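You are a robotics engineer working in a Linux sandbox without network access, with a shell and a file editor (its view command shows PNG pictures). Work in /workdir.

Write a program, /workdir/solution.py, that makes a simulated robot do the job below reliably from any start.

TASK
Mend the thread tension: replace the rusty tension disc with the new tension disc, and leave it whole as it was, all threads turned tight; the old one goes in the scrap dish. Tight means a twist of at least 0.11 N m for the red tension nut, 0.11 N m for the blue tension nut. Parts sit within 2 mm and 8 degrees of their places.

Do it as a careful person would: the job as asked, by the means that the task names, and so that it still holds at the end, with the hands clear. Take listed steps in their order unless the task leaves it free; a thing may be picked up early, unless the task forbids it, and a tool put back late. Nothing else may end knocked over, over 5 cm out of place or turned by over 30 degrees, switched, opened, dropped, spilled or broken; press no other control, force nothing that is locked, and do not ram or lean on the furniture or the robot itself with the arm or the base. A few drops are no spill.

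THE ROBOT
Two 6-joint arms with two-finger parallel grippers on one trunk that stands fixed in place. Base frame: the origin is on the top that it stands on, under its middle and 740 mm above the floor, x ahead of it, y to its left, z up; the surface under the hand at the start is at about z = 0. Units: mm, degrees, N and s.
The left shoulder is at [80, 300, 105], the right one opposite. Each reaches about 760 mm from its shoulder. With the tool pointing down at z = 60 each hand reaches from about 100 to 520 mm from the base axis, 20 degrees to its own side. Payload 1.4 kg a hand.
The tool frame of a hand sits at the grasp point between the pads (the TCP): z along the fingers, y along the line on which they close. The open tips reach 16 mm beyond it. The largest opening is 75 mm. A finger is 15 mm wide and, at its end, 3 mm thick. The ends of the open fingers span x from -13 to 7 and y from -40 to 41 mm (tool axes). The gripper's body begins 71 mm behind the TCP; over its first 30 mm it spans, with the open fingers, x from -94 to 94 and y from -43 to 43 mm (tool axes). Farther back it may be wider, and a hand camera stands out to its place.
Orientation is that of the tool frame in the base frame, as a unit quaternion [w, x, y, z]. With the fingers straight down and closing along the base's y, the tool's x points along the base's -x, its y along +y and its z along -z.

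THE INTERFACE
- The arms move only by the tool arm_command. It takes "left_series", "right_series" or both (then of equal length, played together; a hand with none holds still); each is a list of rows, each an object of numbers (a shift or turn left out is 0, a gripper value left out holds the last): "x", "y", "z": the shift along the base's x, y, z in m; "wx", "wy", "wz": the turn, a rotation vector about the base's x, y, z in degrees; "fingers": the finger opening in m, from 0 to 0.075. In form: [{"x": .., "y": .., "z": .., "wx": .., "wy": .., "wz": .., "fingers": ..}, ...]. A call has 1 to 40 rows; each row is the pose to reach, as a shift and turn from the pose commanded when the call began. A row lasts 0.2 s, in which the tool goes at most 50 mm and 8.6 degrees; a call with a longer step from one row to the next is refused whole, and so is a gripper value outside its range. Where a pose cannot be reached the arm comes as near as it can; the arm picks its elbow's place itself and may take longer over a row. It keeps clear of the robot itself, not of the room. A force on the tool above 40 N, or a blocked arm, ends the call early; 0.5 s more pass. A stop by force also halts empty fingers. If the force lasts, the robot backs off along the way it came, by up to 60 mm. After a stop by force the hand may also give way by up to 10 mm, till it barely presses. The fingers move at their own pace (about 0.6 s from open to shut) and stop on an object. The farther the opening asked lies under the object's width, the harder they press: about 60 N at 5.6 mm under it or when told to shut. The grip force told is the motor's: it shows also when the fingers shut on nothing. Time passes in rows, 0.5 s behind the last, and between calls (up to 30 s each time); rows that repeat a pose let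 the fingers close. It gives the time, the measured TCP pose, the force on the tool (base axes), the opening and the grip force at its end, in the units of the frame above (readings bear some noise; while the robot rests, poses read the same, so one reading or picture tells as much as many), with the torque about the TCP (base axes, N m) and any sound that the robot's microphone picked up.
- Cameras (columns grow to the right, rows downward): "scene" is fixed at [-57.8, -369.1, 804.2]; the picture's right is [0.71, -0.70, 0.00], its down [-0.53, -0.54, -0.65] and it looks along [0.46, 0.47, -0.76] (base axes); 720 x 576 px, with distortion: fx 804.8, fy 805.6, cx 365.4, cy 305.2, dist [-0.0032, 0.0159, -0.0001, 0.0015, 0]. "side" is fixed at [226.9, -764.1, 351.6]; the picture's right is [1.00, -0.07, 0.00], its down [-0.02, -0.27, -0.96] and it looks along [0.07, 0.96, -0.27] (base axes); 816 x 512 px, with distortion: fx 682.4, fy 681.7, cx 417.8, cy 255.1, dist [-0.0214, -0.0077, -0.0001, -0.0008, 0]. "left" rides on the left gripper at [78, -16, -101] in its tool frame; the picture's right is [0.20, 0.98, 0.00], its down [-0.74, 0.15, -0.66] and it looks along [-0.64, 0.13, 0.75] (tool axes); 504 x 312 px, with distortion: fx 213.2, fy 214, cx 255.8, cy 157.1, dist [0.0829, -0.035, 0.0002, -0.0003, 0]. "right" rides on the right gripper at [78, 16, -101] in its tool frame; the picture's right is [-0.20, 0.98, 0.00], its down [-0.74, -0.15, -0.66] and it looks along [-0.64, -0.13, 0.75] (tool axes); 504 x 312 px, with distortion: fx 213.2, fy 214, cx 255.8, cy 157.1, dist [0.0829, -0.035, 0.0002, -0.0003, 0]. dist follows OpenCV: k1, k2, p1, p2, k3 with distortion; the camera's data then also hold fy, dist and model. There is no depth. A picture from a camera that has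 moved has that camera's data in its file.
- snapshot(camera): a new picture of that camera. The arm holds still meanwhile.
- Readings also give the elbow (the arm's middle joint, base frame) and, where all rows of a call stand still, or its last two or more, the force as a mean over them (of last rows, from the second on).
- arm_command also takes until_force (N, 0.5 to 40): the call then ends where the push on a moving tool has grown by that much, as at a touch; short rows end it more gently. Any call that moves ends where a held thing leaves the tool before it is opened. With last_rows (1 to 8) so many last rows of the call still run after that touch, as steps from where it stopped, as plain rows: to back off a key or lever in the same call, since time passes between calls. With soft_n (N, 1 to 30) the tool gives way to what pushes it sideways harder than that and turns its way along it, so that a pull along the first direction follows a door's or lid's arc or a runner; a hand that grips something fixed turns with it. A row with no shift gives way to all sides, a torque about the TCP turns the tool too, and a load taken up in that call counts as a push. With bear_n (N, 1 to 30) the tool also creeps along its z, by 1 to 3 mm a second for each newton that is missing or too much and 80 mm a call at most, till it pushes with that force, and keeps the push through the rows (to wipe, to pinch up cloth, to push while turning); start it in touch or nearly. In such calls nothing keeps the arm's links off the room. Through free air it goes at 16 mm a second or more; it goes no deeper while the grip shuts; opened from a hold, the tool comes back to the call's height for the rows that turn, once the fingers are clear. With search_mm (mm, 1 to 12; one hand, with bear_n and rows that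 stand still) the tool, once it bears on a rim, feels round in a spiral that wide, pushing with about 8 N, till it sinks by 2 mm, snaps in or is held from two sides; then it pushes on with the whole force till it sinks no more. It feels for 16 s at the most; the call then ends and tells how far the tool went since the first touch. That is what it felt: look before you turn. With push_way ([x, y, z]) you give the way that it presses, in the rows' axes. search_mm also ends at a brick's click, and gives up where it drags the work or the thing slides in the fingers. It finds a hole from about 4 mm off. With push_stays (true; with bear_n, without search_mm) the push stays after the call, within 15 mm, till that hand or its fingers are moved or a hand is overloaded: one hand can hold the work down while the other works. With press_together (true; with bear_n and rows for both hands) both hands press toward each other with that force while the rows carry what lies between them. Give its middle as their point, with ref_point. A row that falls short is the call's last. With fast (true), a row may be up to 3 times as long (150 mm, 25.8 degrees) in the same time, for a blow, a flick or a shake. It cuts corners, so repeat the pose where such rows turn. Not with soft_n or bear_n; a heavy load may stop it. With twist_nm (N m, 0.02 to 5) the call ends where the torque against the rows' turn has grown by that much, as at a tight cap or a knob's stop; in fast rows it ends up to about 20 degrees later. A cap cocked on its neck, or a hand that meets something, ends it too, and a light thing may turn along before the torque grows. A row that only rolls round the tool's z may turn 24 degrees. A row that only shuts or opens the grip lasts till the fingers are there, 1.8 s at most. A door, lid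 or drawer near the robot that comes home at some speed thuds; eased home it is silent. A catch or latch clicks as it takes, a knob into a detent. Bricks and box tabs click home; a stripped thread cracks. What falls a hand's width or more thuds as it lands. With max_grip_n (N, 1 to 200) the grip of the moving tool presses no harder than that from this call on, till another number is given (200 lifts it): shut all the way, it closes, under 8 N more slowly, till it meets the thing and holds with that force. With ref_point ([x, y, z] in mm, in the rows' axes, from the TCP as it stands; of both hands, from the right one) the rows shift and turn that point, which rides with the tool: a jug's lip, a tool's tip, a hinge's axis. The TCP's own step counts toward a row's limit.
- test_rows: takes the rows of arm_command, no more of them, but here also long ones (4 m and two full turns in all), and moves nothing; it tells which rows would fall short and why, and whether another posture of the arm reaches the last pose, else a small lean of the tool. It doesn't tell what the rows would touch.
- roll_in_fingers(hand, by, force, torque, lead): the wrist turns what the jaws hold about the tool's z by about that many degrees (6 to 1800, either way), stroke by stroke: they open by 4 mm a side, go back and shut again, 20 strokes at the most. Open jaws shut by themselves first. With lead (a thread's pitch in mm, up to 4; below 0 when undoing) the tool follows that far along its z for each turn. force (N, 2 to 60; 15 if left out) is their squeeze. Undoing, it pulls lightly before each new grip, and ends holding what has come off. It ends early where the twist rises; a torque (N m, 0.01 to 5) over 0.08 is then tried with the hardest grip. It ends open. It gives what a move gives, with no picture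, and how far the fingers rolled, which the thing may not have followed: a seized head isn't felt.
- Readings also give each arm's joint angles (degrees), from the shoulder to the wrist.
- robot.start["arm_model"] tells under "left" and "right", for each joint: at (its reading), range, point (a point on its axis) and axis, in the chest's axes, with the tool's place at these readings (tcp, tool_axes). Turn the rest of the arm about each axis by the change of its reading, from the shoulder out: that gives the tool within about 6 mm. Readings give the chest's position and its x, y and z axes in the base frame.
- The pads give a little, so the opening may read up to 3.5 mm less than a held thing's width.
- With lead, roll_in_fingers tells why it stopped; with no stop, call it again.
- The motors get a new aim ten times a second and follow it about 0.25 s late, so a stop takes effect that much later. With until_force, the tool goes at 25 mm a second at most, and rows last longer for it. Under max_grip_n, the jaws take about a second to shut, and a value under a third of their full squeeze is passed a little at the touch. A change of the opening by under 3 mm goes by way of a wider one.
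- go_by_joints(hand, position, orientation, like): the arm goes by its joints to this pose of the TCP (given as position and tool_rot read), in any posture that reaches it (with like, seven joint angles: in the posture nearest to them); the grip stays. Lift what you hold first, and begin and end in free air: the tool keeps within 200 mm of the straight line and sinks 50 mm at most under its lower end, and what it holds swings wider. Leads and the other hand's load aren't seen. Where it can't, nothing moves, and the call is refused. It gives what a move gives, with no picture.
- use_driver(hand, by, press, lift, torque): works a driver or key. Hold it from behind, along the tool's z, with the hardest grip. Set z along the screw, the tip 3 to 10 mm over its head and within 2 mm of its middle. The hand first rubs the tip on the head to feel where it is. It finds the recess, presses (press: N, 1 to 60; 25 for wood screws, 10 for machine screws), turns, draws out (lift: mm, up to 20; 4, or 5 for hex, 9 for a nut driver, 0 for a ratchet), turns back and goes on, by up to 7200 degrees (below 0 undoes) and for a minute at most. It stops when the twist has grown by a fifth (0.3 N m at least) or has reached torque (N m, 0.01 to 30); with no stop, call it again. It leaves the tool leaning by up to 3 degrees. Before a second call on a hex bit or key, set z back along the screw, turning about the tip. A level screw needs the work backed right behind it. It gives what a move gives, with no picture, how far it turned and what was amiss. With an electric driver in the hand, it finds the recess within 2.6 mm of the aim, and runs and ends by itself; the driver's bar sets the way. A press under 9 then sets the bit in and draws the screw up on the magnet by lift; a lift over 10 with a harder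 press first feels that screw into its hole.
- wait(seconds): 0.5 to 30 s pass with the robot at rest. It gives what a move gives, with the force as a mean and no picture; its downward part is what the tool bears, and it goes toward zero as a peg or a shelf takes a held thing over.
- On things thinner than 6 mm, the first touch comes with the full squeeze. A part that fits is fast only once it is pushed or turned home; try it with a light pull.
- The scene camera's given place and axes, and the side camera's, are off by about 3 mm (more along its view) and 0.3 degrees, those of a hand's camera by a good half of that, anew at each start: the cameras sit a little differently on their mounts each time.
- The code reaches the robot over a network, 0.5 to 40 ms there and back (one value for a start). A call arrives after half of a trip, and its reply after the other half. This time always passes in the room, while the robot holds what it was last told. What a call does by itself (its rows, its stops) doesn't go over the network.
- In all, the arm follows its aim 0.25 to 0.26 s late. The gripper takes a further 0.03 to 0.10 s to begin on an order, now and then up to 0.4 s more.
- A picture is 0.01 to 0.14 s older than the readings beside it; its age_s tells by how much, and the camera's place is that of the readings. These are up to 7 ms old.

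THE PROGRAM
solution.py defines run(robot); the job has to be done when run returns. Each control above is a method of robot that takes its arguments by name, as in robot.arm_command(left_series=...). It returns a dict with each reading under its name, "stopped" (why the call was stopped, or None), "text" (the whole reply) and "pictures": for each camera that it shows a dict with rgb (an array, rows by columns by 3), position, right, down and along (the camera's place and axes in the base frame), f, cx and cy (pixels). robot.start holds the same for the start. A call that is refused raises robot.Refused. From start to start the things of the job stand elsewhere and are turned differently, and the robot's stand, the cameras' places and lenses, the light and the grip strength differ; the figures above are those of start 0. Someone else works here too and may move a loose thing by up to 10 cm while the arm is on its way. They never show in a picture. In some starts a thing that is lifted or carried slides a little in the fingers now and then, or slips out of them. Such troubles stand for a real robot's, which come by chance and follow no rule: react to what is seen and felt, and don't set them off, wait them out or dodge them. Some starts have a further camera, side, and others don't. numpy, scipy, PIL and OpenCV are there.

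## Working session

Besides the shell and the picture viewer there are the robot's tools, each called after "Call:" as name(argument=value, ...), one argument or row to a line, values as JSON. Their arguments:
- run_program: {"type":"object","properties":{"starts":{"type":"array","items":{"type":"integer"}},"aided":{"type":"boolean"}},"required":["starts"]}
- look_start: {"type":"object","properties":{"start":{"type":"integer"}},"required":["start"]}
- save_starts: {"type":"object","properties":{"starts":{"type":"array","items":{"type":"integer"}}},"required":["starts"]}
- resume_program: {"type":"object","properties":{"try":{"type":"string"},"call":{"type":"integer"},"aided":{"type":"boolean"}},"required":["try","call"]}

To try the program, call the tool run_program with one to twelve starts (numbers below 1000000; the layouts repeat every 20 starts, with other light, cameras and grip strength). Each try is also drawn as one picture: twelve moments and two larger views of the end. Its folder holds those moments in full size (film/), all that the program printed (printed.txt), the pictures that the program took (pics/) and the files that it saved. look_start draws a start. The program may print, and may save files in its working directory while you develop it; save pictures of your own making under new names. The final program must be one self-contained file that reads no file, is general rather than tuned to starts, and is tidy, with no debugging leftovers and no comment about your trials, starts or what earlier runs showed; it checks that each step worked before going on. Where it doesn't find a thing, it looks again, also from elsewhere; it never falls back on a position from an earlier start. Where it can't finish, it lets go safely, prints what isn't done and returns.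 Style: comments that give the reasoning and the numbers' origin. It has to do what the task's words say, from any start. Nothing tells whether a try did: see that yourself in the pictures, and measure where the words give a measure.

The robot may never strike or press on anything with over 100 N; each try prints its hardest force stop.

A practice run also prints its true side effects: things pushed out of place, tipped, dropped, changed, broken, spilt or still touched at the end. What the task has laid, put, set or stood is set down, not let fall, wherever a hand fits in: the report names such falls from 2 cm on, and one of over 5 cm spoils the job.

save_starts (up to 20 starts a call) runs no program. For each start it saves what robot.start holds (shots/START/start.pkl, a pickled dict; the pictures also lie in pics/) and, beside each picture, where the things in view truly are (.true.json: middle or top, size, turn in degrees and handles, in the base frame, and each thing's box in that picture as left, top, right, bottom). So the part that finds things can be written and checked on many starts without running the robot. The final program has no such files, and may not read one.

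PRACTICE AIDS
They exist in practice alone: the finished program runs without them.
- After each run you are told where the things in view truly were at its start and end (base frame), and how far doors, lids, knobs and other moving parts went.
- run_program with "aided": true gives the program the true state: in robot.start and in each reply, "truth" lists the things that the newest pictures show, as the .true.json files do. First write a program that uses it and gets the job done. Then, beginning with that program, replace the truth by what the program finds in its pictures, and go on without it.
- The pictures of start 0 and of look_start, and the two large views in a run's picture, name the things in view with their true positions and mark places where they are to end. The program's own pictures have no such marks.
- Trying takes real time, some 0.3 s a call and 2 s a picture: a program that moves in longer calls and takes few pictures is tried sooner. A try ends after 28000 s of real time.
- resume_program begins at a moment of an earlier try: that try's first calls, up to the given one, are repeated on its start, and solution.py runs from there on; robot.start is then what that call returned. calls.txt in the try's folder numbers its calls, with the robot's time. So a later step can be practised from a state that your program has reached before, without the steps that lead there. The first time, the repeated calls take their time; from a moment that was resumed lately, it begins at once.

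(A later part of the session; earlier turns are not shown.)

View /workdir/dev/z242.png

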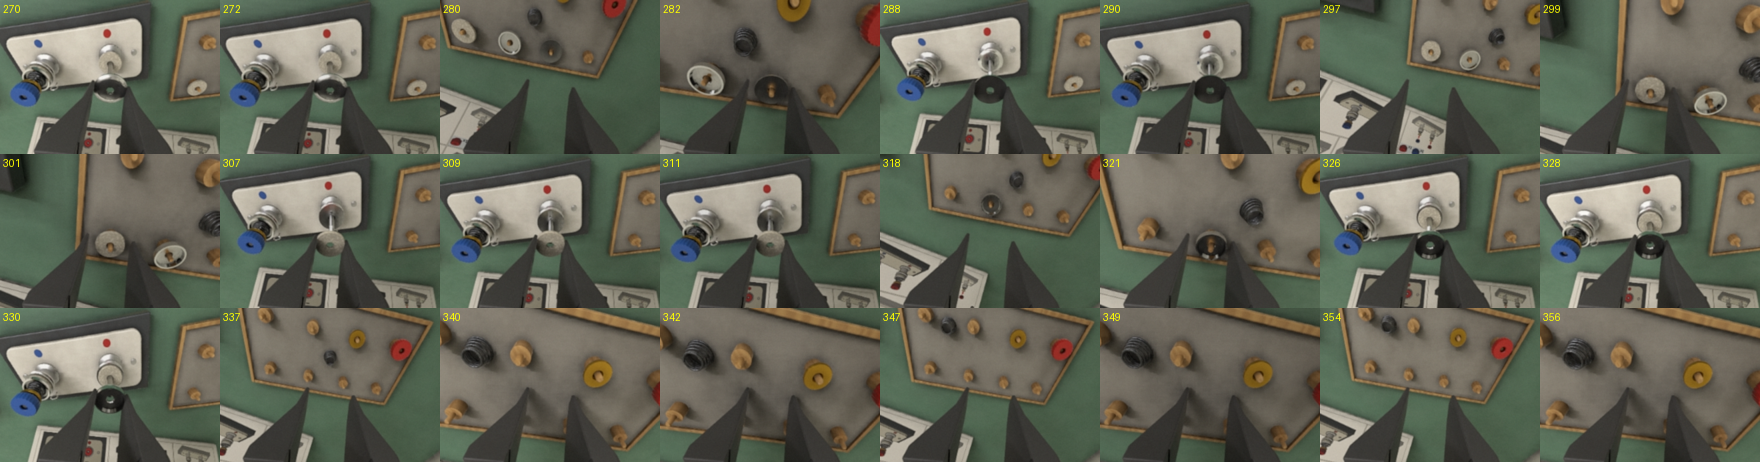

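Call:
run_program(
  starts=[245,246,247,248,252,254,256,257,259,262,264,270],
)

```text
start 245: the program ran to its end; ended at 659 s after 425 calls; force stops 0; side effects: none; picture: runs/044_start245/film.png
truly, at the start (base frame, mm): tension block middle [240.0, 91.0, 52.0], turned -78.0 degrees; tension disc middle [225.0, 246.0, 22.0], turned -86.0 degrees; tension disc middle [230.0, 135.0, 61.0], turned -78.0 degrees; felt pad middle [230.0, 135.0, 65.0], turned -78.0 degrees; spring cup middle [230.0, 135.0, 70.0], turned -78.0 degrees; cone spring middle [230.0, 135.0, 79.0], turned -78.0 degrees; stop washer middle [230.0, 135.0, 90.0], turned -78.0 degrees; tension disc middle [250.0, 47.0, 58.0], turned -78.0 degrees; tension disc middle [250.0, 47.0, 61.0], turned -78.0 degrees; felt pad middle [250.0, 47.0, 65.0], turned -78.0 degrees; spring cup middle [250.0, 47.0, 71.0], turned -78.0 degrees; cone spring middle [250.0, 47.0, 79.0], turned -78.0 degrees; stop washer middle [250.0, 47.0, 90.0], turned -78.0 degrees; red tension nut middle [230.0, 135.0, 100.0], turned -78.0 degrees; blue tension nut middle [250.0, 47.0, 99.0], turned -78.0 degrees; rusty tension disc middle [230.0, 135.0, 58.0], turned -78.0 degrees
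truly, at the end (base frame, mm): tension block middle [240.0, 91.0, 52.0], turned -78.0 degrees; tension disc middle [230.0, 135.0, 58.0], turned -114.0 degrees; tension disc middle [230.0, 135.0, 61.0], turned -78.0 degrees; felt pad middle [230.0, 135.0, 65.0], turned -78.0 degrees; spring cup middle [230.0, 135.0, 71.0], turned -77.0 degrees; cone spring middle [230.0, 136.0, 79.0], turned -80.0 degrees; stop washer middle [230.0, 135.0, 90.0], turned -78.0 degrees; tension disc middle [250.0, 48.0, 58.0], turned -78.0 degrees; tension disc middle [250.0, 48.0, 61.0], turned -78.0 degrees; felt pad middle [250.0, 48.0, 65.0], turned -78.0 degrees; spring cup middle [250.0, 48.0, 71.0], turned -78.0 degrees; cone spring middle [250.0, 47.0, 79.0], turned -78.0 degrees; stop washer middle [250.0, 47.0, 90.0], turned -78.0 degrees; red tension nut middle [230.0, 135.0, 99.0], turned -105.0 degrees; blue tension nut middle [250.0, 48.0, 99.0], turned -105.0 degrees; rusty tension disc middle [274.0, -101.0, 6.0], turned -34.0 degrees
Done.

start 246: the program ran to its end; ended at 680 s after 430 calls; force stops 0; side effects: none; picture: runs/044_start246/film.png
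truly, at the start (base frame, mm): tension block middle [300.0, 97.0, 52.0], turned -85.0 degrees; felt pad middle [295.0, 142.0, 54.0], turned -85.0 degrees; tension disc middle [228.0, 266.0, 22.0], turned -85.0 degrees; tension disc middle [295.0, 142.0, 61.0], turned -85.0 degrees; felt pad middle [295.0, 142.0, 65.0], turned -85.0 degrees; spring cup middle [295.0, 142.0, 70.0], turned -85.0 degrees; cone spring middle [295.0, 142.0, 79.0], turned -85.0 degrees; stop washer middle [295.0, 142.0, 90.0], turned -85.0 degrees; felt pad middle [304.0, 53.0, 54.0], turned -85.0 degrees; tension disc middle [304.0, 53.0, 58.0], turned -85.0 degrees; tension disc middle [304.0, 53.0, 61.0], turned -85.0 degrees; felt pad middle [304.0, 53.0, 65.0], turned -85.0 degrees; spring cup middle [304.0, 53.0, 71.0], turned -85.0 degrees; cone spring middle [304.0, 53.0, 79.0], turned -85.0 degrees; stop washer middle [304.0, 53.0, 90.0], turned -85.0 degrees; red tension nut middle [295.0, 142.0, 100.0], turned -85.0 degrees
truly, at the end (base frame, mm): tension block middle [300.0, 97.0, 52.0], turned -85.0 degrees; felt pad middle [295.0, 142.0, 54.0], turned -85.0 degrees; tension disc middle [296.0, 142.0, 58.0], turned -121.0 degrees; tension disc middle [296.0, 143.0, 61.0], turned -86.0 degrees; felt pad middle [296.0, 143.0, 65.0], turned -86.0 degrees; spring cup middle [296.0, 143.0, 71.0], turned -86.0 degrees; cone spring middle [296.0, 142.0, 79.0], turned -86.0 degrees; stop washer middle [295.0, 142.0, 90.0], turned -87.0 degrees; felt pad middle [304.0, 53.0, 54.0], turned -85.0 degrees; tension disc middle [304.0, 53.0, 58.0], turned -85.0 degrees; tension disc middle [304.0, 53.0, 61.0], turned -85.0 degrees; felt pad middle [304.0, 53.0, 65.0], turned -85.0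 degrees; spring cup middle [304.0, 53.0, 71.0], turned -85.0 degrees; cone spring middle [304.0, 53.0, 79.0], turned -85.0 degrees; stop washer middle [304.0, 53.0, 90.0], turned -85.0 degrees; red tension nut middle [295.0, 142.0, 99.0], turned -122.0 degrees
Done.

start 247: the program ran to its end; ended at 750 s after 480 calls; force stops 0; side effects: none; picture: runs/044_start247/film.png
truly, at the start (base frame, mm): tension block middle [217.0, 121.0, 52.0], turned -93.0 degrees; tension disc middle [267.0, 281.0, 22.0], turned -87.0 degrees; tension disc middle [220.0, 166.0, 61.0], turned -93.0 degrees; felt pad middle [220.0, 166.0, 65.0], turned -93.0 degrees; spring cup middle [220.0, 166.0, 70.0], turned -93.0 degrees; cone spring middle [220.0, 166.0, 79.0], turned -93.0 degrees; stop washer middle [220.0, 166.0, 90.0], turned -93.0 degrees; felt pad middle [215.0, 76.0, 54.0], turned -93.0 degrees; tension disc middle [215.0, 76.0, 58.0], turned -93.0 degrees; tension disc middle [215.0, 76.0, 61.0], turned -93.0 degrees; felt pad middle [215.0, 76.0, 65.0], turned -93.0 degrees; spring cup middle [215.0, 76.0, 71.0], turned -93.0 degrees; cone spring middle [215.0, 76.0, 79.0], turned -93.0 degrees; stop washer middle [215.0, 76.0, 90.0], turned -93.0 degrees; red tension nut middle [220.0, 166.0, 100.0], turned -93.0 degrees; blue tension nut middle [215.0, 76.0, 99.0], turned -93.0 degrees
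truly, at the end (base frame, mm): tension block middle [217.0, 121.0, 52.0], turned -93.0 degrees; felt pad middle [219.0, 166.0, 54.0], turned -94.0 degrees; tension disc middle [220.0, 167.0, 58.0], turned -113.0 degrees; tension disc middle [220.0, 167.0, 61.0], turned -94.0 degrees; felt pad middle [220.0, 166.0, 65.0], turned -97.0 degrees; spring cup middle [219.0, 166.0, 71.0], turned -95.0 degrees; cone spring middle [220.0, 166.0, 79.0], turned -94.0 degrees; stop washer middle [220.0, 166.0, 90.0], turned -95.0 degrees; felt pad middle [215.0, 76.0, 54.0], turned -93.0 degrees; tension disc middle [215.0, 76.0, 58.0], turned -93.0 degrees; tension disc middle [215.0, 76.0, 61.0], turned -93.0 degrees; felt pad middle [215.0, 76.0, 65.0], turned -93.0 degrees; spring cup middle [215.0, 76.0, 71.0], turned -93.0 degrees; cone spring middle [215.0, 76.0, 79.0], turned -93.0 degrees; stop washer middle [215.0, 76.0, 90.0], turned -93.0 degrees; red tension nut middle [220.0, 166.0, 99.0], turned -139.0 degrees
Done.

start 248: the program ran to its end; ended at 740 s after 465 calls; force stops 0; side effects: none; picture: runs/044_start248/film.png
truly, at the start (base frame, mm): tension block middle [180.0, 104.0, 52.0], turned -96.0 degrees; felt pad middle [185.0, 149.0, 54.0], turned -96.0 degrees; tension disc middle [241.0, 288.0, 22.0], turned -92.0 degrees; tension disc middle [185.0, 149.0, 61.0], turned -96.0 degrees; felt pad middle [185.0, 149.0, 65.0], turned -96.0 degrees; spring cup middle [185.0, 149.0, 70.0], turned -96.0 degrees; cone spring middle [185.0, 149.0, 79.0], turned -96.0 degrees; stop washer middle [185.0, 149.0, 90.0], turned -96.0 degrees; felt pad middle [176.0, 59.0, 54.0], turned -96.0 degrees; tension disc middle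 [176.0, 59.0, 58.0], turned -96.0 degrees; tension disc middle [176.0, 59.0, 61.0], turned -96.0 degrees; felt pad middle [176.0, 59.0, 65.0], turned -96.0 degrees; spring cup middle [176.0, 59.0, 71.0], turned -96.0 degrees; cone spring middle [176.0, 59.0, 79.0], turned -96.0 degrees; stop washer middle [176.0, 59.0, 90.0], turned -96.0 degrees; red tension nut middle [185.0, 149.0, 100.0], turned -96.0 degrees
truly, at the end (base frame, mm): tension block middle [180.0, 104.0, 52.0], turned -96.0 degrees; felt pad middle [184.0, 148.0, 54.0], turned -98.0 degrees; tension disc middle [185.0, 149.0, 58.0], turned -151.0 degrees; tension disc middle [184.0, 149.0, 61.0], turned -98.0 degrees; felt pad middle [185.0, 149.0, 65.0], turned -98.0 degrees; spring cup middle [185.0, 149.0, 71.0], turned -98.0 degrees; cone spring middle [184.0, 149.0, 79.0], turned -98.0 degrees; stop washer middle [184.0, 149.0, 90.0], turned -98.0 degrees; felt pad middle [176.0, 59.0, 54.0], turned -96.0 degrees; tension disc middle [176.0, 59.0, 58.0], turned -96.0 degrees; tension disc middle [176.0, 59.0, 61.0], turned -96.0 degrees; felt pad middle [176.0, 59.0, 65.0], turned -96.0 degrees; spring cup middle [176.0, 59.0, 71.0], turned -96.0 degrees; cone spring middle [176.0, 59.0, 79.0], turned -96.0 degrees; stop washer middle [176.0, 59.0, 90.0], turned -96.0 degrees; red tension nut middle [185.0, 149.0, 99.0], turned -141.0 degrees
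Done.

start 252: the program ran to its end; ended at 773 s after 498 calls; force stops 0; side effects: none; picture: runs/044_start252/film.png
truly, at the start (base frame, mm): tension block middle [290.0, -3.0, 52.0], turned -92.0 degrees; felt pad middle [291.0, 42.0, 54.0], turned -92.0 degrees; tension disc middle [240.0, 173.0, 22.0], turned -92.0 degrees; tension disc middle [291.0, 42.0, 61.0], turned -92.0 degrees; felt pad middle [291.0, 42.0, 65.0], turned -92.0 degrees; spring cup middle [291.0, 42.0, 70.0], turned -92.0 degrees; cone spring middle [291.0, 42.0, 79.0], turned -92.0 degrees; stop washer middle [291.0, 42.0, 90.0], turned -92.0 degrees; felt pad middle [289.0, -48.0, 54.0], turned -92.0 degrees; tension disc middle [289.0, -48.0, 58.0], turned -92.0 degrees; tension disc middle [289.0, -48.0, 61.0], turned -92.0 degrees; felt pad middle [289.0, -48.0, 65.0], turned -92.0 degrees; spring cup middle [289.0, -48.0, 71.0], turned -92.0 degrees; cone spring middle [289.0, -48.0, 79.0], turned -92.0 degrees; stop washer middle [289.0, -48.0, 90.0], turned -92.0 degrees; red tension nut middle [291.0, 42.0, 100.0], turned -92.0 degrees
truly, at the end (base frame, mm): tension block middle [290.0, -3.0, 52.0], turned -92.0 degrees; felt pad middle [291.0, 41.0, 54.0], turned -92.0 degrees; tension disc middle [291.0, 41.0, 58.0], turned -112.0 degrees; tension disc middle [291.0, 41.0, 61.0], turned -94.0 degrees; felt pad middle [291.0, 41.0, 65.0], turned -94.0 degrees; spring cup middle [292.0, 42.0, 71.0], turned -93.0 degrees; cone spring middle [292.0, 41.0, 79.0], turned -94.0 degrees; stop washer middle [291.0, 42.0, 90.0], turned -94.0 degrees; felt pad middle [289.0, -48.0, 54.0], turned -91.0 degrees; tension disc middle [289.0,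 -48.0, 58.0], turned -92.0 degrees; tension disc middle [289.0, -48.0, 61.0], turned -92.0 degrees; felt pad middle [289.0, -48.0, 65.0], turned -92.0 degrees; spring cup middle [289.0, -48.0, 71.0], turned -92.0 degrees; cone spring middle [289.0, -48.0, 79.0], turned -92.0 degrees; stop washer middle [289.0, -48.0, 90.0], turned -92.0 degrees; red tension nut middle [291.0, 42.0, 99.0], turned -129.0 degrees
Done.

start 254: the program ran to its end; ended at 745 s after 479 calls; force stops 0; side effects: none; picture: runs/044_start254/film.png
truly, at the start (base frame, mm): tension block middle [257.0, 2.0, 52.0], turned -76.0 degrees; felt pad middle [247.0, 46.0, 54.0], turned -76.0 degrees; tension disc middle [282.0, 175.0, 22.0], turned -88.0 degrees; tension disc middle [247.0, 46.0, 61.0], turned -76.0 degrees; felt pad middle [247.0, 46.0, 65.0], turned -76.0 degrees; spring cup middle [247.0, 46.0, 70.0], turned -76.0 degrees; cone spring middle [247.0, 46.0, 79.0], turned -76.0 degrees; stop washer middle [247.0, 46.0, 90.0], turned -76.0 degrees; tension disc middle [268.0, -42.0, 58.0], turned -76.0 degrees; tension disc middle [268.0, -42.0, 61.0], turned -76.0 degrees; felt pad middle [268.0, -42.0, 65.0], turned -76.0 degrees; spring cup middle [268.0, -42.0, 71.0], turned -76.0 degrees; cone spring middle [268.0, -42.0, 79.0], turned -76.0 degrees; stop washer middle [268.0, -42.0, 90.0], turned -76.0 degrees; red tension nut middle [247.0, 46.0, 100.0], turned -76.0 degrees; blue tension nut middle [268.0, -42.0, 99.0], turned -76.0 degrees
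truly, at the end (base frame, mm): tension block middle [257.0, 2.0, 52.0], turned -76.0 degrees; felt pad middle [247.0, 45.0, 54.0], turned -77.0 degrees; tension disc middle [247.0, 46.0, 58.0], turned -97.0 degrees; tension disc middle [247.0, 46.0, 61.0], turned -79.0 degrees; felt pad middle [247.0, 46.0, 65.0], turned -79.0 degrees; spring cup middle [247.0, 46.0, 71.0], turned -79.0 degrees; cone spring middle [248.0, 46.0, 79.0], turned -77.0 degrees; stop washer middle [247.0, 46.0, 90.0], turned -78.0 degrees; felt pad middle [268.0, -42.0, 54.0], turned -76.0 degrees; tension disc middle [268.0, -42.0, 58.0], turned -76.0 degrees; tension disc middle [268.0, -42.0, 61.0], turned -76.0 degrees; felt pad middle [268.0, -42.0, 65.0], turned -76.0 degrees; spring cup middle [268.0, -42.0, 71.0], turned -76.0 degrees; cone spring middle [268.0, -42.0, 79.0], turned -77.0 degrees; stop washer middle [268.0, -42.0, 90.0], turned -77.0 degrees; red tension nut middle [247.0, 46.0, 99.0], turned -98.0 degrees
Done.

start 256: the program ran to its end; ended at 788 s after 515 calls; force stops 0; side effects: none; picture: runs/044_start256/film.png
truly, at the start (base frame, mm): tension block middle [256.0, 89.0, 52.0], turned -79.0 degrees; felt pad middle [247.0, 134.0, 54.0], turned -79.0 degrees; tension disc middle [234.0, 280.0, 22.0], turned -88.0 degrees; tension disc middle [247.0, 133.0, 61.0], turned -79.0 degrees; felt pad middle [247.0, 134.0, 65.0], turned -79.0 degrees; spring cup middle [247.0, 134.0, 70.0], turned -79.0 degrees; cone spring middle [247.0, 134.0, 79.0], turned -79.0 degrees; stop washer middle [247.0, 133.0, 90.0], turned -79.0 degrees; felt pad middle [264.0, 45.0, 54.0], turned -79.0 degrees; tension disc middle [264.0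, 45.0, 58.0], turned -79.0 degrees; tension disc middle [264.0, 45.0, 61.0], turned -79.0 degrees; felt pad middle [264.0, 45.0, 65.0], turned -79.0 degrees; spring cup middle [264.0, 45.0, 71.0], turned -79.0 degrees; cone spring middle [264.0, 45.0, 79.0], turned -79.0 degrees; stop washer middle [264.0, 45.0, 90.0], turned -79.0 degrees; red tension nut middle [247.0, 134.0, 100.0], turned -79.0 degrees
truly, at the end (base frame, mm): tension block middle [256.0, 89.0, 52.0], turned -79.0 degrees; felt pad middle [248.0, 134.0, 54.0], turned -80.0 degrees; tension disc middle [247.0, 133.0, 58.0], turned -128.0 degrees; tension disc middle [248.0, 133.0, 61.0], turned -81.0 degrees; felt pad middle [247.0, 133.0, 65.0], turned -81.0 degrees; spring cup middle [248.0, 133.0, 71.0], turned -80.0 degrees; cone spring middle [248.0, 134.0, 79.0], turned -80.0 degrees; stop washer middle [247.0, 134.0, 90.0], turned -80.0 degrees; felt pad middle [264.0, 45.0, 54.0], turned -79.0 degrees; tension disc middle [264.0, 45.0, 58.0], turned -79.0 degrees; tension disc middle [264.0, 45.0, 61.0], turned -79.0 degrees; felt pad middle [264.0, 45.0, 65.0], turned -79.0 degrees; spring cup middle [264.0, 45.0, 71.0], turned -79.0 degrees; cone spring middle [264.0, 45.0, 79.0], turned -79.0 degrees; stop washer middle [264.0, 45.0, 90.0], turned -79.0 degrees; red tension nut middle [247.0, 134.0, 99.0], turned -105.0 degrees
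Done.

start 257: the program ran to its end; ended at 721 s after 468 calls; force stops 0; side effects: none; picture: runs/044_start257/film.png
truly, at the start (base frame, mm): tension block middle [204.0, -4.0, 52.0], turned -95.0 degrees; felt pad middle [208.0, 41.0, 54.0], turned -95.0 degrees; tension disc middle [229.0, 193.0, 22.0], turned -90.0 degrees; tension disc middle [208.0, 41.0, 61.0], turned -95.0 degrees; felt pad middle [208.0, 41.0, 65.0], turned -95.0 degrees; spring cup middle [208.0, 41.0, 70.0], turned -95.0 degrees; cone spring middle [208.0, 41.0, 79.0], turned -95.0 degrees; stop washer middle [208.0, 41.0, 90.0], turned -95.0 degrees; felt pad middle [200.0, -49.0, 54.0], turned -95.0 degrees; tension disc middle [200.0, -49.0, 58.0], turned -95.0 degrees; tension disc middle [200.0, -49.0, 61.0], turned -95.0 degrees; felt pad middle [200.0, -49.0, 65.0], turned -95.0 degrees; spring cup middle [200.0, -49.0, 71.0], turned -95.0 degrees; cone spring middle [200.0, -49.0, 79.0], turned -95.0 degrees; stop washer middle [200.0, -49.0, 90.0], turned -95.0 degrees; red tension nut middle [208.0, 41.0, 100.0], turned -95.0 degrees
truly, at the end (base frame, mm): tension block middle [204.0, -4.0, 52.0], turned -95.0 degrees; felt pad middle [208.0, 41.0, 54.0], turned -96.0 degrees; tension disc middle [208.0, 41.0, 58.0], turned -115.0 degrees; tension disc middle [208.0, 41.0, 61.0], turned -97.0 degrees; felt pad middle [208.0, 41.0, 65.0], turned -96.0 degrees; spring cup middle [208.0, 41.0, 71.0], turned -96.0 degrees; cone spring middle [208.0, 41.0, 79.0], turned -95.0 degrees; stop washer middle [208.0, 41.0, 90.0], turned -97.0 degrees; felt pad middle [200.0, -49.0, 54.0], turned -95.0 degrees; tension disc middle [200.0,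 -49.0, 58.0], turned -95.0 degrees; tension disc middle [200.0, -49.0, 61.0], turned -95.0 degrees; felt pad middle [200.0, -49.0, 65.0], turned -95.0 degrees; spring cup middle [200.0, -49.0, 71.0], turned -95.0 degrees; cone spring middle [200.0, -49.0, 79.0], turned -95.0 degrees; stop washer middle [200.0, -49.0, 90.0], turned -95.0 degrees; red tension nut middle [208.0, 41.0, 99.0], turned -124.0 degrees
Done.

start 259: the program ran to its end; ended at 1115 s after 666 calls; force stops 0; side effects: none; picture: runs/044_start259/film.png
truly, at the start (base frame, mm): tension block middle [139.0, 92.0, 52.0], turned -104.0 degrees; tension disc middle [202.0, 289.0, 22.0], turned -88.0 degrees; tension disc middle [150.0, 136.0, 61.0], turned -104.0 degrees; felt pad middle [150.0, 136.0, 65.0], turned -104.0 degrees; spring cup middle [150.0, 136.0, 70.0], turned -104.0 degrees; cone spring middle [150.0, 136.0, 79.0], turned -104.0 degrees; stop washer middle [150.0, 136.0, 90.0], turned -104.0 degrees; felt pad middle [128.0, 48.0, 54.0], turned -104.0 degrees; tension disc middle [128.0, 48.0, 58.0], turned -104.0 degrees; tension disc middle [128.0, 48.0, 61.0], turned -104.0 degrees; felt pad middle [128.0, 48.0, 65.0], turned -104.0 degrees; spring cup middle [128.0, 48.0, 71.0], turned -104.0 degrees; cone spring middle [128.0, 48.0, 79.0], turned -104.0 degrees; stop washer middle [128.0, 48.0, 90.0], turned -104.0 degrees; red tension nut middle [150.0, 136.0, 100.0], turned -104.0 degrees; blue tension nut middle [128.0, 48.0, 99.0], turned -104.0 degrees
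truly, at the end (base frame, mm): tension block middle [139.0, 92.0, 52.0], turned -104.0 degrees; felt pad middle [150.0, 136.0, 54.0], turned -108.0 degrees; tension disc middle [150.0, 136.0, 58.0], turned -154.0 degrees; tension disc middle [150.0, 135.0, 61.0], turned -106.0 degrees; felt pad middle [150.0, 135.0, 65.0], turned -106.0 degrees; spring cup middle [150.0, 135.0, 71.0], turned -106.0 degrees; cone spring middle [149.0, 137.0, 79.0], turned -106.0 degrees; stop washer middle [150.0, 136.0, 90.0], turned -105.0 degrees; felt pad middle [128.0, 48.0, 54.0], turned -104.0 degrees; tension disc middle [128.0, 48.0, 58.0], turned -104.0 degrees; tension disc middle [128.0, 48.0, 61.0], turned -104.0 degrees; felt pad middle [128.0, 48.0, 65.0], turned -104.0 degrees; spring cup middle [128.0, 48.0, 71.0], turned -104.0 degrees; cone spring middle [128.0, 48.0, 79.0], turned -104.0 degrees; stop washer middle [128.0, 48.0, 90.0], turned -104.0 degrees; red tension nut middle [150.0, 136.0, 99.0], turned -125.0 degrees
With the red nut: a part has slipped out of the fingers.
Done.

start 262: the program ran to its end; ended at 715 s after 467 calls; force stops 0; side effects: none; picture: runs/044_start262/film.png
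truly, at the start (base frame, mm): tension block middle [297.0, 101.0, 52.0], turned -87.0 degrees; felt pad middle [294.0, 146.0, 54.0], turned -87.0 degrees; tension disc middle [296.0, 282.0, 22.0], turned -87.0 degrees; tension disc middle [294.0, 146.0, 61.0], turned -87.0 degrees; felt pad middle [294.0, 146.0, 65.0], turned -87.0 degrees; spring cup middle [294.0, 146.0, 70.0], turned -87.0 degrees; cone spring middle [294.0, 146.0, 79.0], turned -87.0 degrees; stop washer middle [294.0, 146.0, 90.0], turned -87.0 degrees; felt pad middle [300.0, 57.0, 54.0], turned -87.0 degrees; tension disc middle [300.0, 57.0, 58.0], turned -87.0 degrees; tension disc middle [300.0, 57.0, 61.0], turned -87.0 degrees; felt pad middle [300.0, 57.0, 65.0], turned -87.0 degrees; spring cup middle [300.0, 57.0, 71.0], turned -87.0 degrees; cone spring middle [300.0, 57.0, 79.0], turned -87.0 degrees; stop washer middle [300.0, 57.0, 90.0], turned -87.0 degrees; red tension nut middle [294.0, 146.0, 100.0], turned -87.0 degrees
truly, at the end (base frame, mm): tension block middle [297.0, 101.0, 52.0], turned -87.0 degrees; felt pad middle [295.0, 146.0, 54.0], turned -88.0 degrees; tension disc middle [294.0, 147.0, 58.0], turned -107.0 degrees; tension disc middle [295.0, 147.0, 61.0], turned -88.0 degrees; felt pad middle [295.0, 147.0, 65.0], turned -88.0 degrees; spring cup middle [295.0, 146.0, 71.0], turned -89.0 degrees; cone spring middle [295.0, 146.0, 79.0], turned -89.0 degrees; stop washer middle [295.0, 146.0, 90.0], turned -90.0 degrees; felt pad middle [300.0, 57.0, 54.0], turned -87.0 degrees; tension disc middle [300.0, 57.0, 58.0], turned -87.0 degrees; tension disc middle [300.0, 57.0, 61.0], turned -87.0 degrees; felt pad middle [300.0, 57.0, 65.0], turned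 -87.0 degrees; spring cup middle [300.0, 57.0, 71.0], turned -87.0 degrees; cone spring middle [300.0, 57.0, 79.0], turned -87.0 degrees; stop washer middle [300.0, 57.0, 90.0], turned -87.0 degrees; red tension nut middle [294.0, 146.0, 99.0], turned -131.0 degrees
Done.

start 264: the program ran to its end; ended at 703 s after 452 calls; force stops 0; side effects: none; picture: runs/044_start264/film.png
truly, at the start (base frame, mm): tension block middle [142.0, 84.0, 52.0], turned -86.0 degrees; tension disc middle [175.0, 266.0, 22.0], turned -85.0 degrees; tension disc middle [139.0, 129.0, 61.0], turned -86.0 degrees; felt pad middle [139.0, 129.0, 65.0], turned -86.0 degrees; spring cup middle [139.0, 129.0, 70.0], turned -86.0 degrees; cone spring middle [139.0, 129.0, 79.0], turned -86.0 degrees; stop washer middle [139.0, 129.0, 90.0], turned -86.0 degrees; tension disc middle [145.0, 39.0, 58.0], turned -86.0 degrees; tension disc middle [145.0, 39.0, 61.0], turned -86.0 degrees; felt pad middle [145.0, 39.0, 65.0], turned -86.0 degrees; spring cup middle [145.0, 39.0, 71.0], turned -86.0 degrees; cone spring middle [145.0, 39.0, 79.0], turned -86.0 degrees; stop washer middle [145.0, 39.0, 90.0], turned -86.0 degrees; red tension nut middle [139.0, 129.0, 100.0], turned -86.0 degrees; blue tension nut middle [145.0, 39.0, 99.0], turned -86.0 degrees; rusty tension disc middle [139.0, 129.0, 58.0], turned -86.0 degrees
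truly, at the end (base frame, mm): tension block middle [142.0, 84.0, 52.0], turned -86.0 degrees; felt pad middle [139.0, 130.0, 54.0], turned -87.0 degrees; tension disc middle [139.0, 130.0, 58.0], turned -123.0 degrees; tension disc middle [139.0, 129.0, 61.0], turned -88.0 degrees; felt pad middle [139.0, 129.0, 65.0], turned -87.0 degrees; spring cup middle [139.0, 129.0, 71.0], turned -88.0 degrees; cone spring middle [139.0, 129.0, 79.0], turned -88.0 degrees; stop washer middle [139.0, 129.0, 90.0], turned -88.0 degrees; tension disc middle [145.0, 39.0, 58.0], turned -86.0 degrees; tension disc middle [145.0, 39.0, 61.0], turned -86.0 degrees; felt pad middle [145.0, 39.0, 65.0], turned -86.0 degrees; spring cup middle [145.0, 39.0, 71.0], turned -86.0 degrees; cone spring middle [145.0, 39.0, 79.0], turned -86.0 degrees; stop washer middle [145.0, 39.0, 90.0], turned -86.0 degrees; red tension nut middle [139.0, 129.0, 99.0], turned -107.0 degrees; blue tension nut middle [145.0, 39.0, 99.0], turned -112.0 degrees
Done.

start 270: the program ran to its end; ended at 713 s after 452 calls; force stops 0; side effects: none; picture: runs/044_start270/film.png
truly, at the start (base frame, mm): tension block middle [170.0, 95.0, 52.0], turned -95.0 degrees; felt pad middle [174.0, 140.0, 54.0], turned -95.0 degrees; tension disc middle [225.0, 254.0, 22.0], turned -88.0 degrees; tension disc middle [174.0, 140.0, 61.0], turned -95.0 degrees; felt pad middle [174.0, 140.0, 65.0], turned -95.0 degrees; spring cup middle [174.0, 140.0, 70.0], turned -95.0 degrees; cone spring middle [174.0, 140.0, 79.0], turned -95.0 degrees; stop washer middle [174.0, 140.0, 90.0], turned -95.0 degrees; felt pad middle [166.0, 50.0, 54.0], turned -95.0 degrees; tension disc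 middle [166.0, 50.0, 58.0], turned -95.0 degrees; tension disc middle [166.0, 50.0, 61.0], turned -95.0 degrees; felt pad middle [166.0, 50.0, 65.0], turned -95.0 degrees; spring cup middle [166.0, 50.0, 71.0], turned -95.0 degrees; cone spring middle [166.0, 50.0, 79.0], turned -95.0 degrees; stop washer middle [166.0, 50.0, 90.0], turned -95.0 degrees; red tension nut middle [174.0, 140.0, 100.0], turned -95.0 degrees
truly, at the end (base frame, mm): tension block middle [170.0, 95.0, 52.0], turned -95.0 degrees; felt pad middle [174.0, 140.0, 54.0], turned -94.0 degrees; tension disc middle [174.0, 140.0, 58.0], turned -133.0 degrees; tension disc middle [174.0, 140.0, 61.0], turned -97.0 degrees; felt pad middle [174.0, 140.0, 65.0], turned -97.0 degrees; spring cup middle [174.0, 140.0, 71.0], turned -97.0 degrees; cone spring middle [174.0, 139.0, 79.0], turned -97.0 degrees; stop washer middle [174.0, 140.0, 90.0], turned -98.0 degrees; felt pad middle [166.0, 50.0, 54.0], turned -95.0 degrees; tension disc middle [166.0, 50.0, 58.0], turned -95.0 degrees; tension disc middle [166.0, 50.0, 61.0], turned -95.0 degrees; felt pad middle [166.0, 50.0, 65.0], turned -95.0 degrees; spring cup middle [166.0, 50.0, 71.0], turned -95.0 degrees; cone spring middle [166.0, 50.0, 79.0], turned -95.0 degrees; stop washer middle [166.0, 50.0, 90.0], turned -95.0 degrees; red tension nut middle [174.0, 140.0, 99.0], turned -125.0 degrees
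Done.
```

```bash
cd /workdir && cmp solution.py dev/solution_044.py && echo same && wc -l solution.py src/*.py && ls runs | tail -15 && ls runs/044_start259 runs/044_start259/film && cat runs/044_start259/printed.txt
```

```text
same
  1578 solution.py
    59 src/a_base.py
   508 src/b_vision.py
   144 src/c_arm.py
   240 src/d_hand.py
   627 src/e_job.py
  3156 total
042_start250
043_start239
043_start250
044_start245
044_start246
044_start247
044_start248
044_start252
044_start254
044_start256
044_start257
044_start259
044_start262
044_start264
044_start270
runs/044_start259:
calls.txt
film
film.png
pics
printed.txt
solution.py

runs/044_start259/film:
00_0s.png
01_35s.png
02_72s.png
03_128s.png
04_181s.png
05_260s.png
06_367s.png
07_508s.png
08_661s.png
09_820s.png
10_961s.png
11_1115s.png
With the red nut: a part has slipped out of the fingers.
Done.
```

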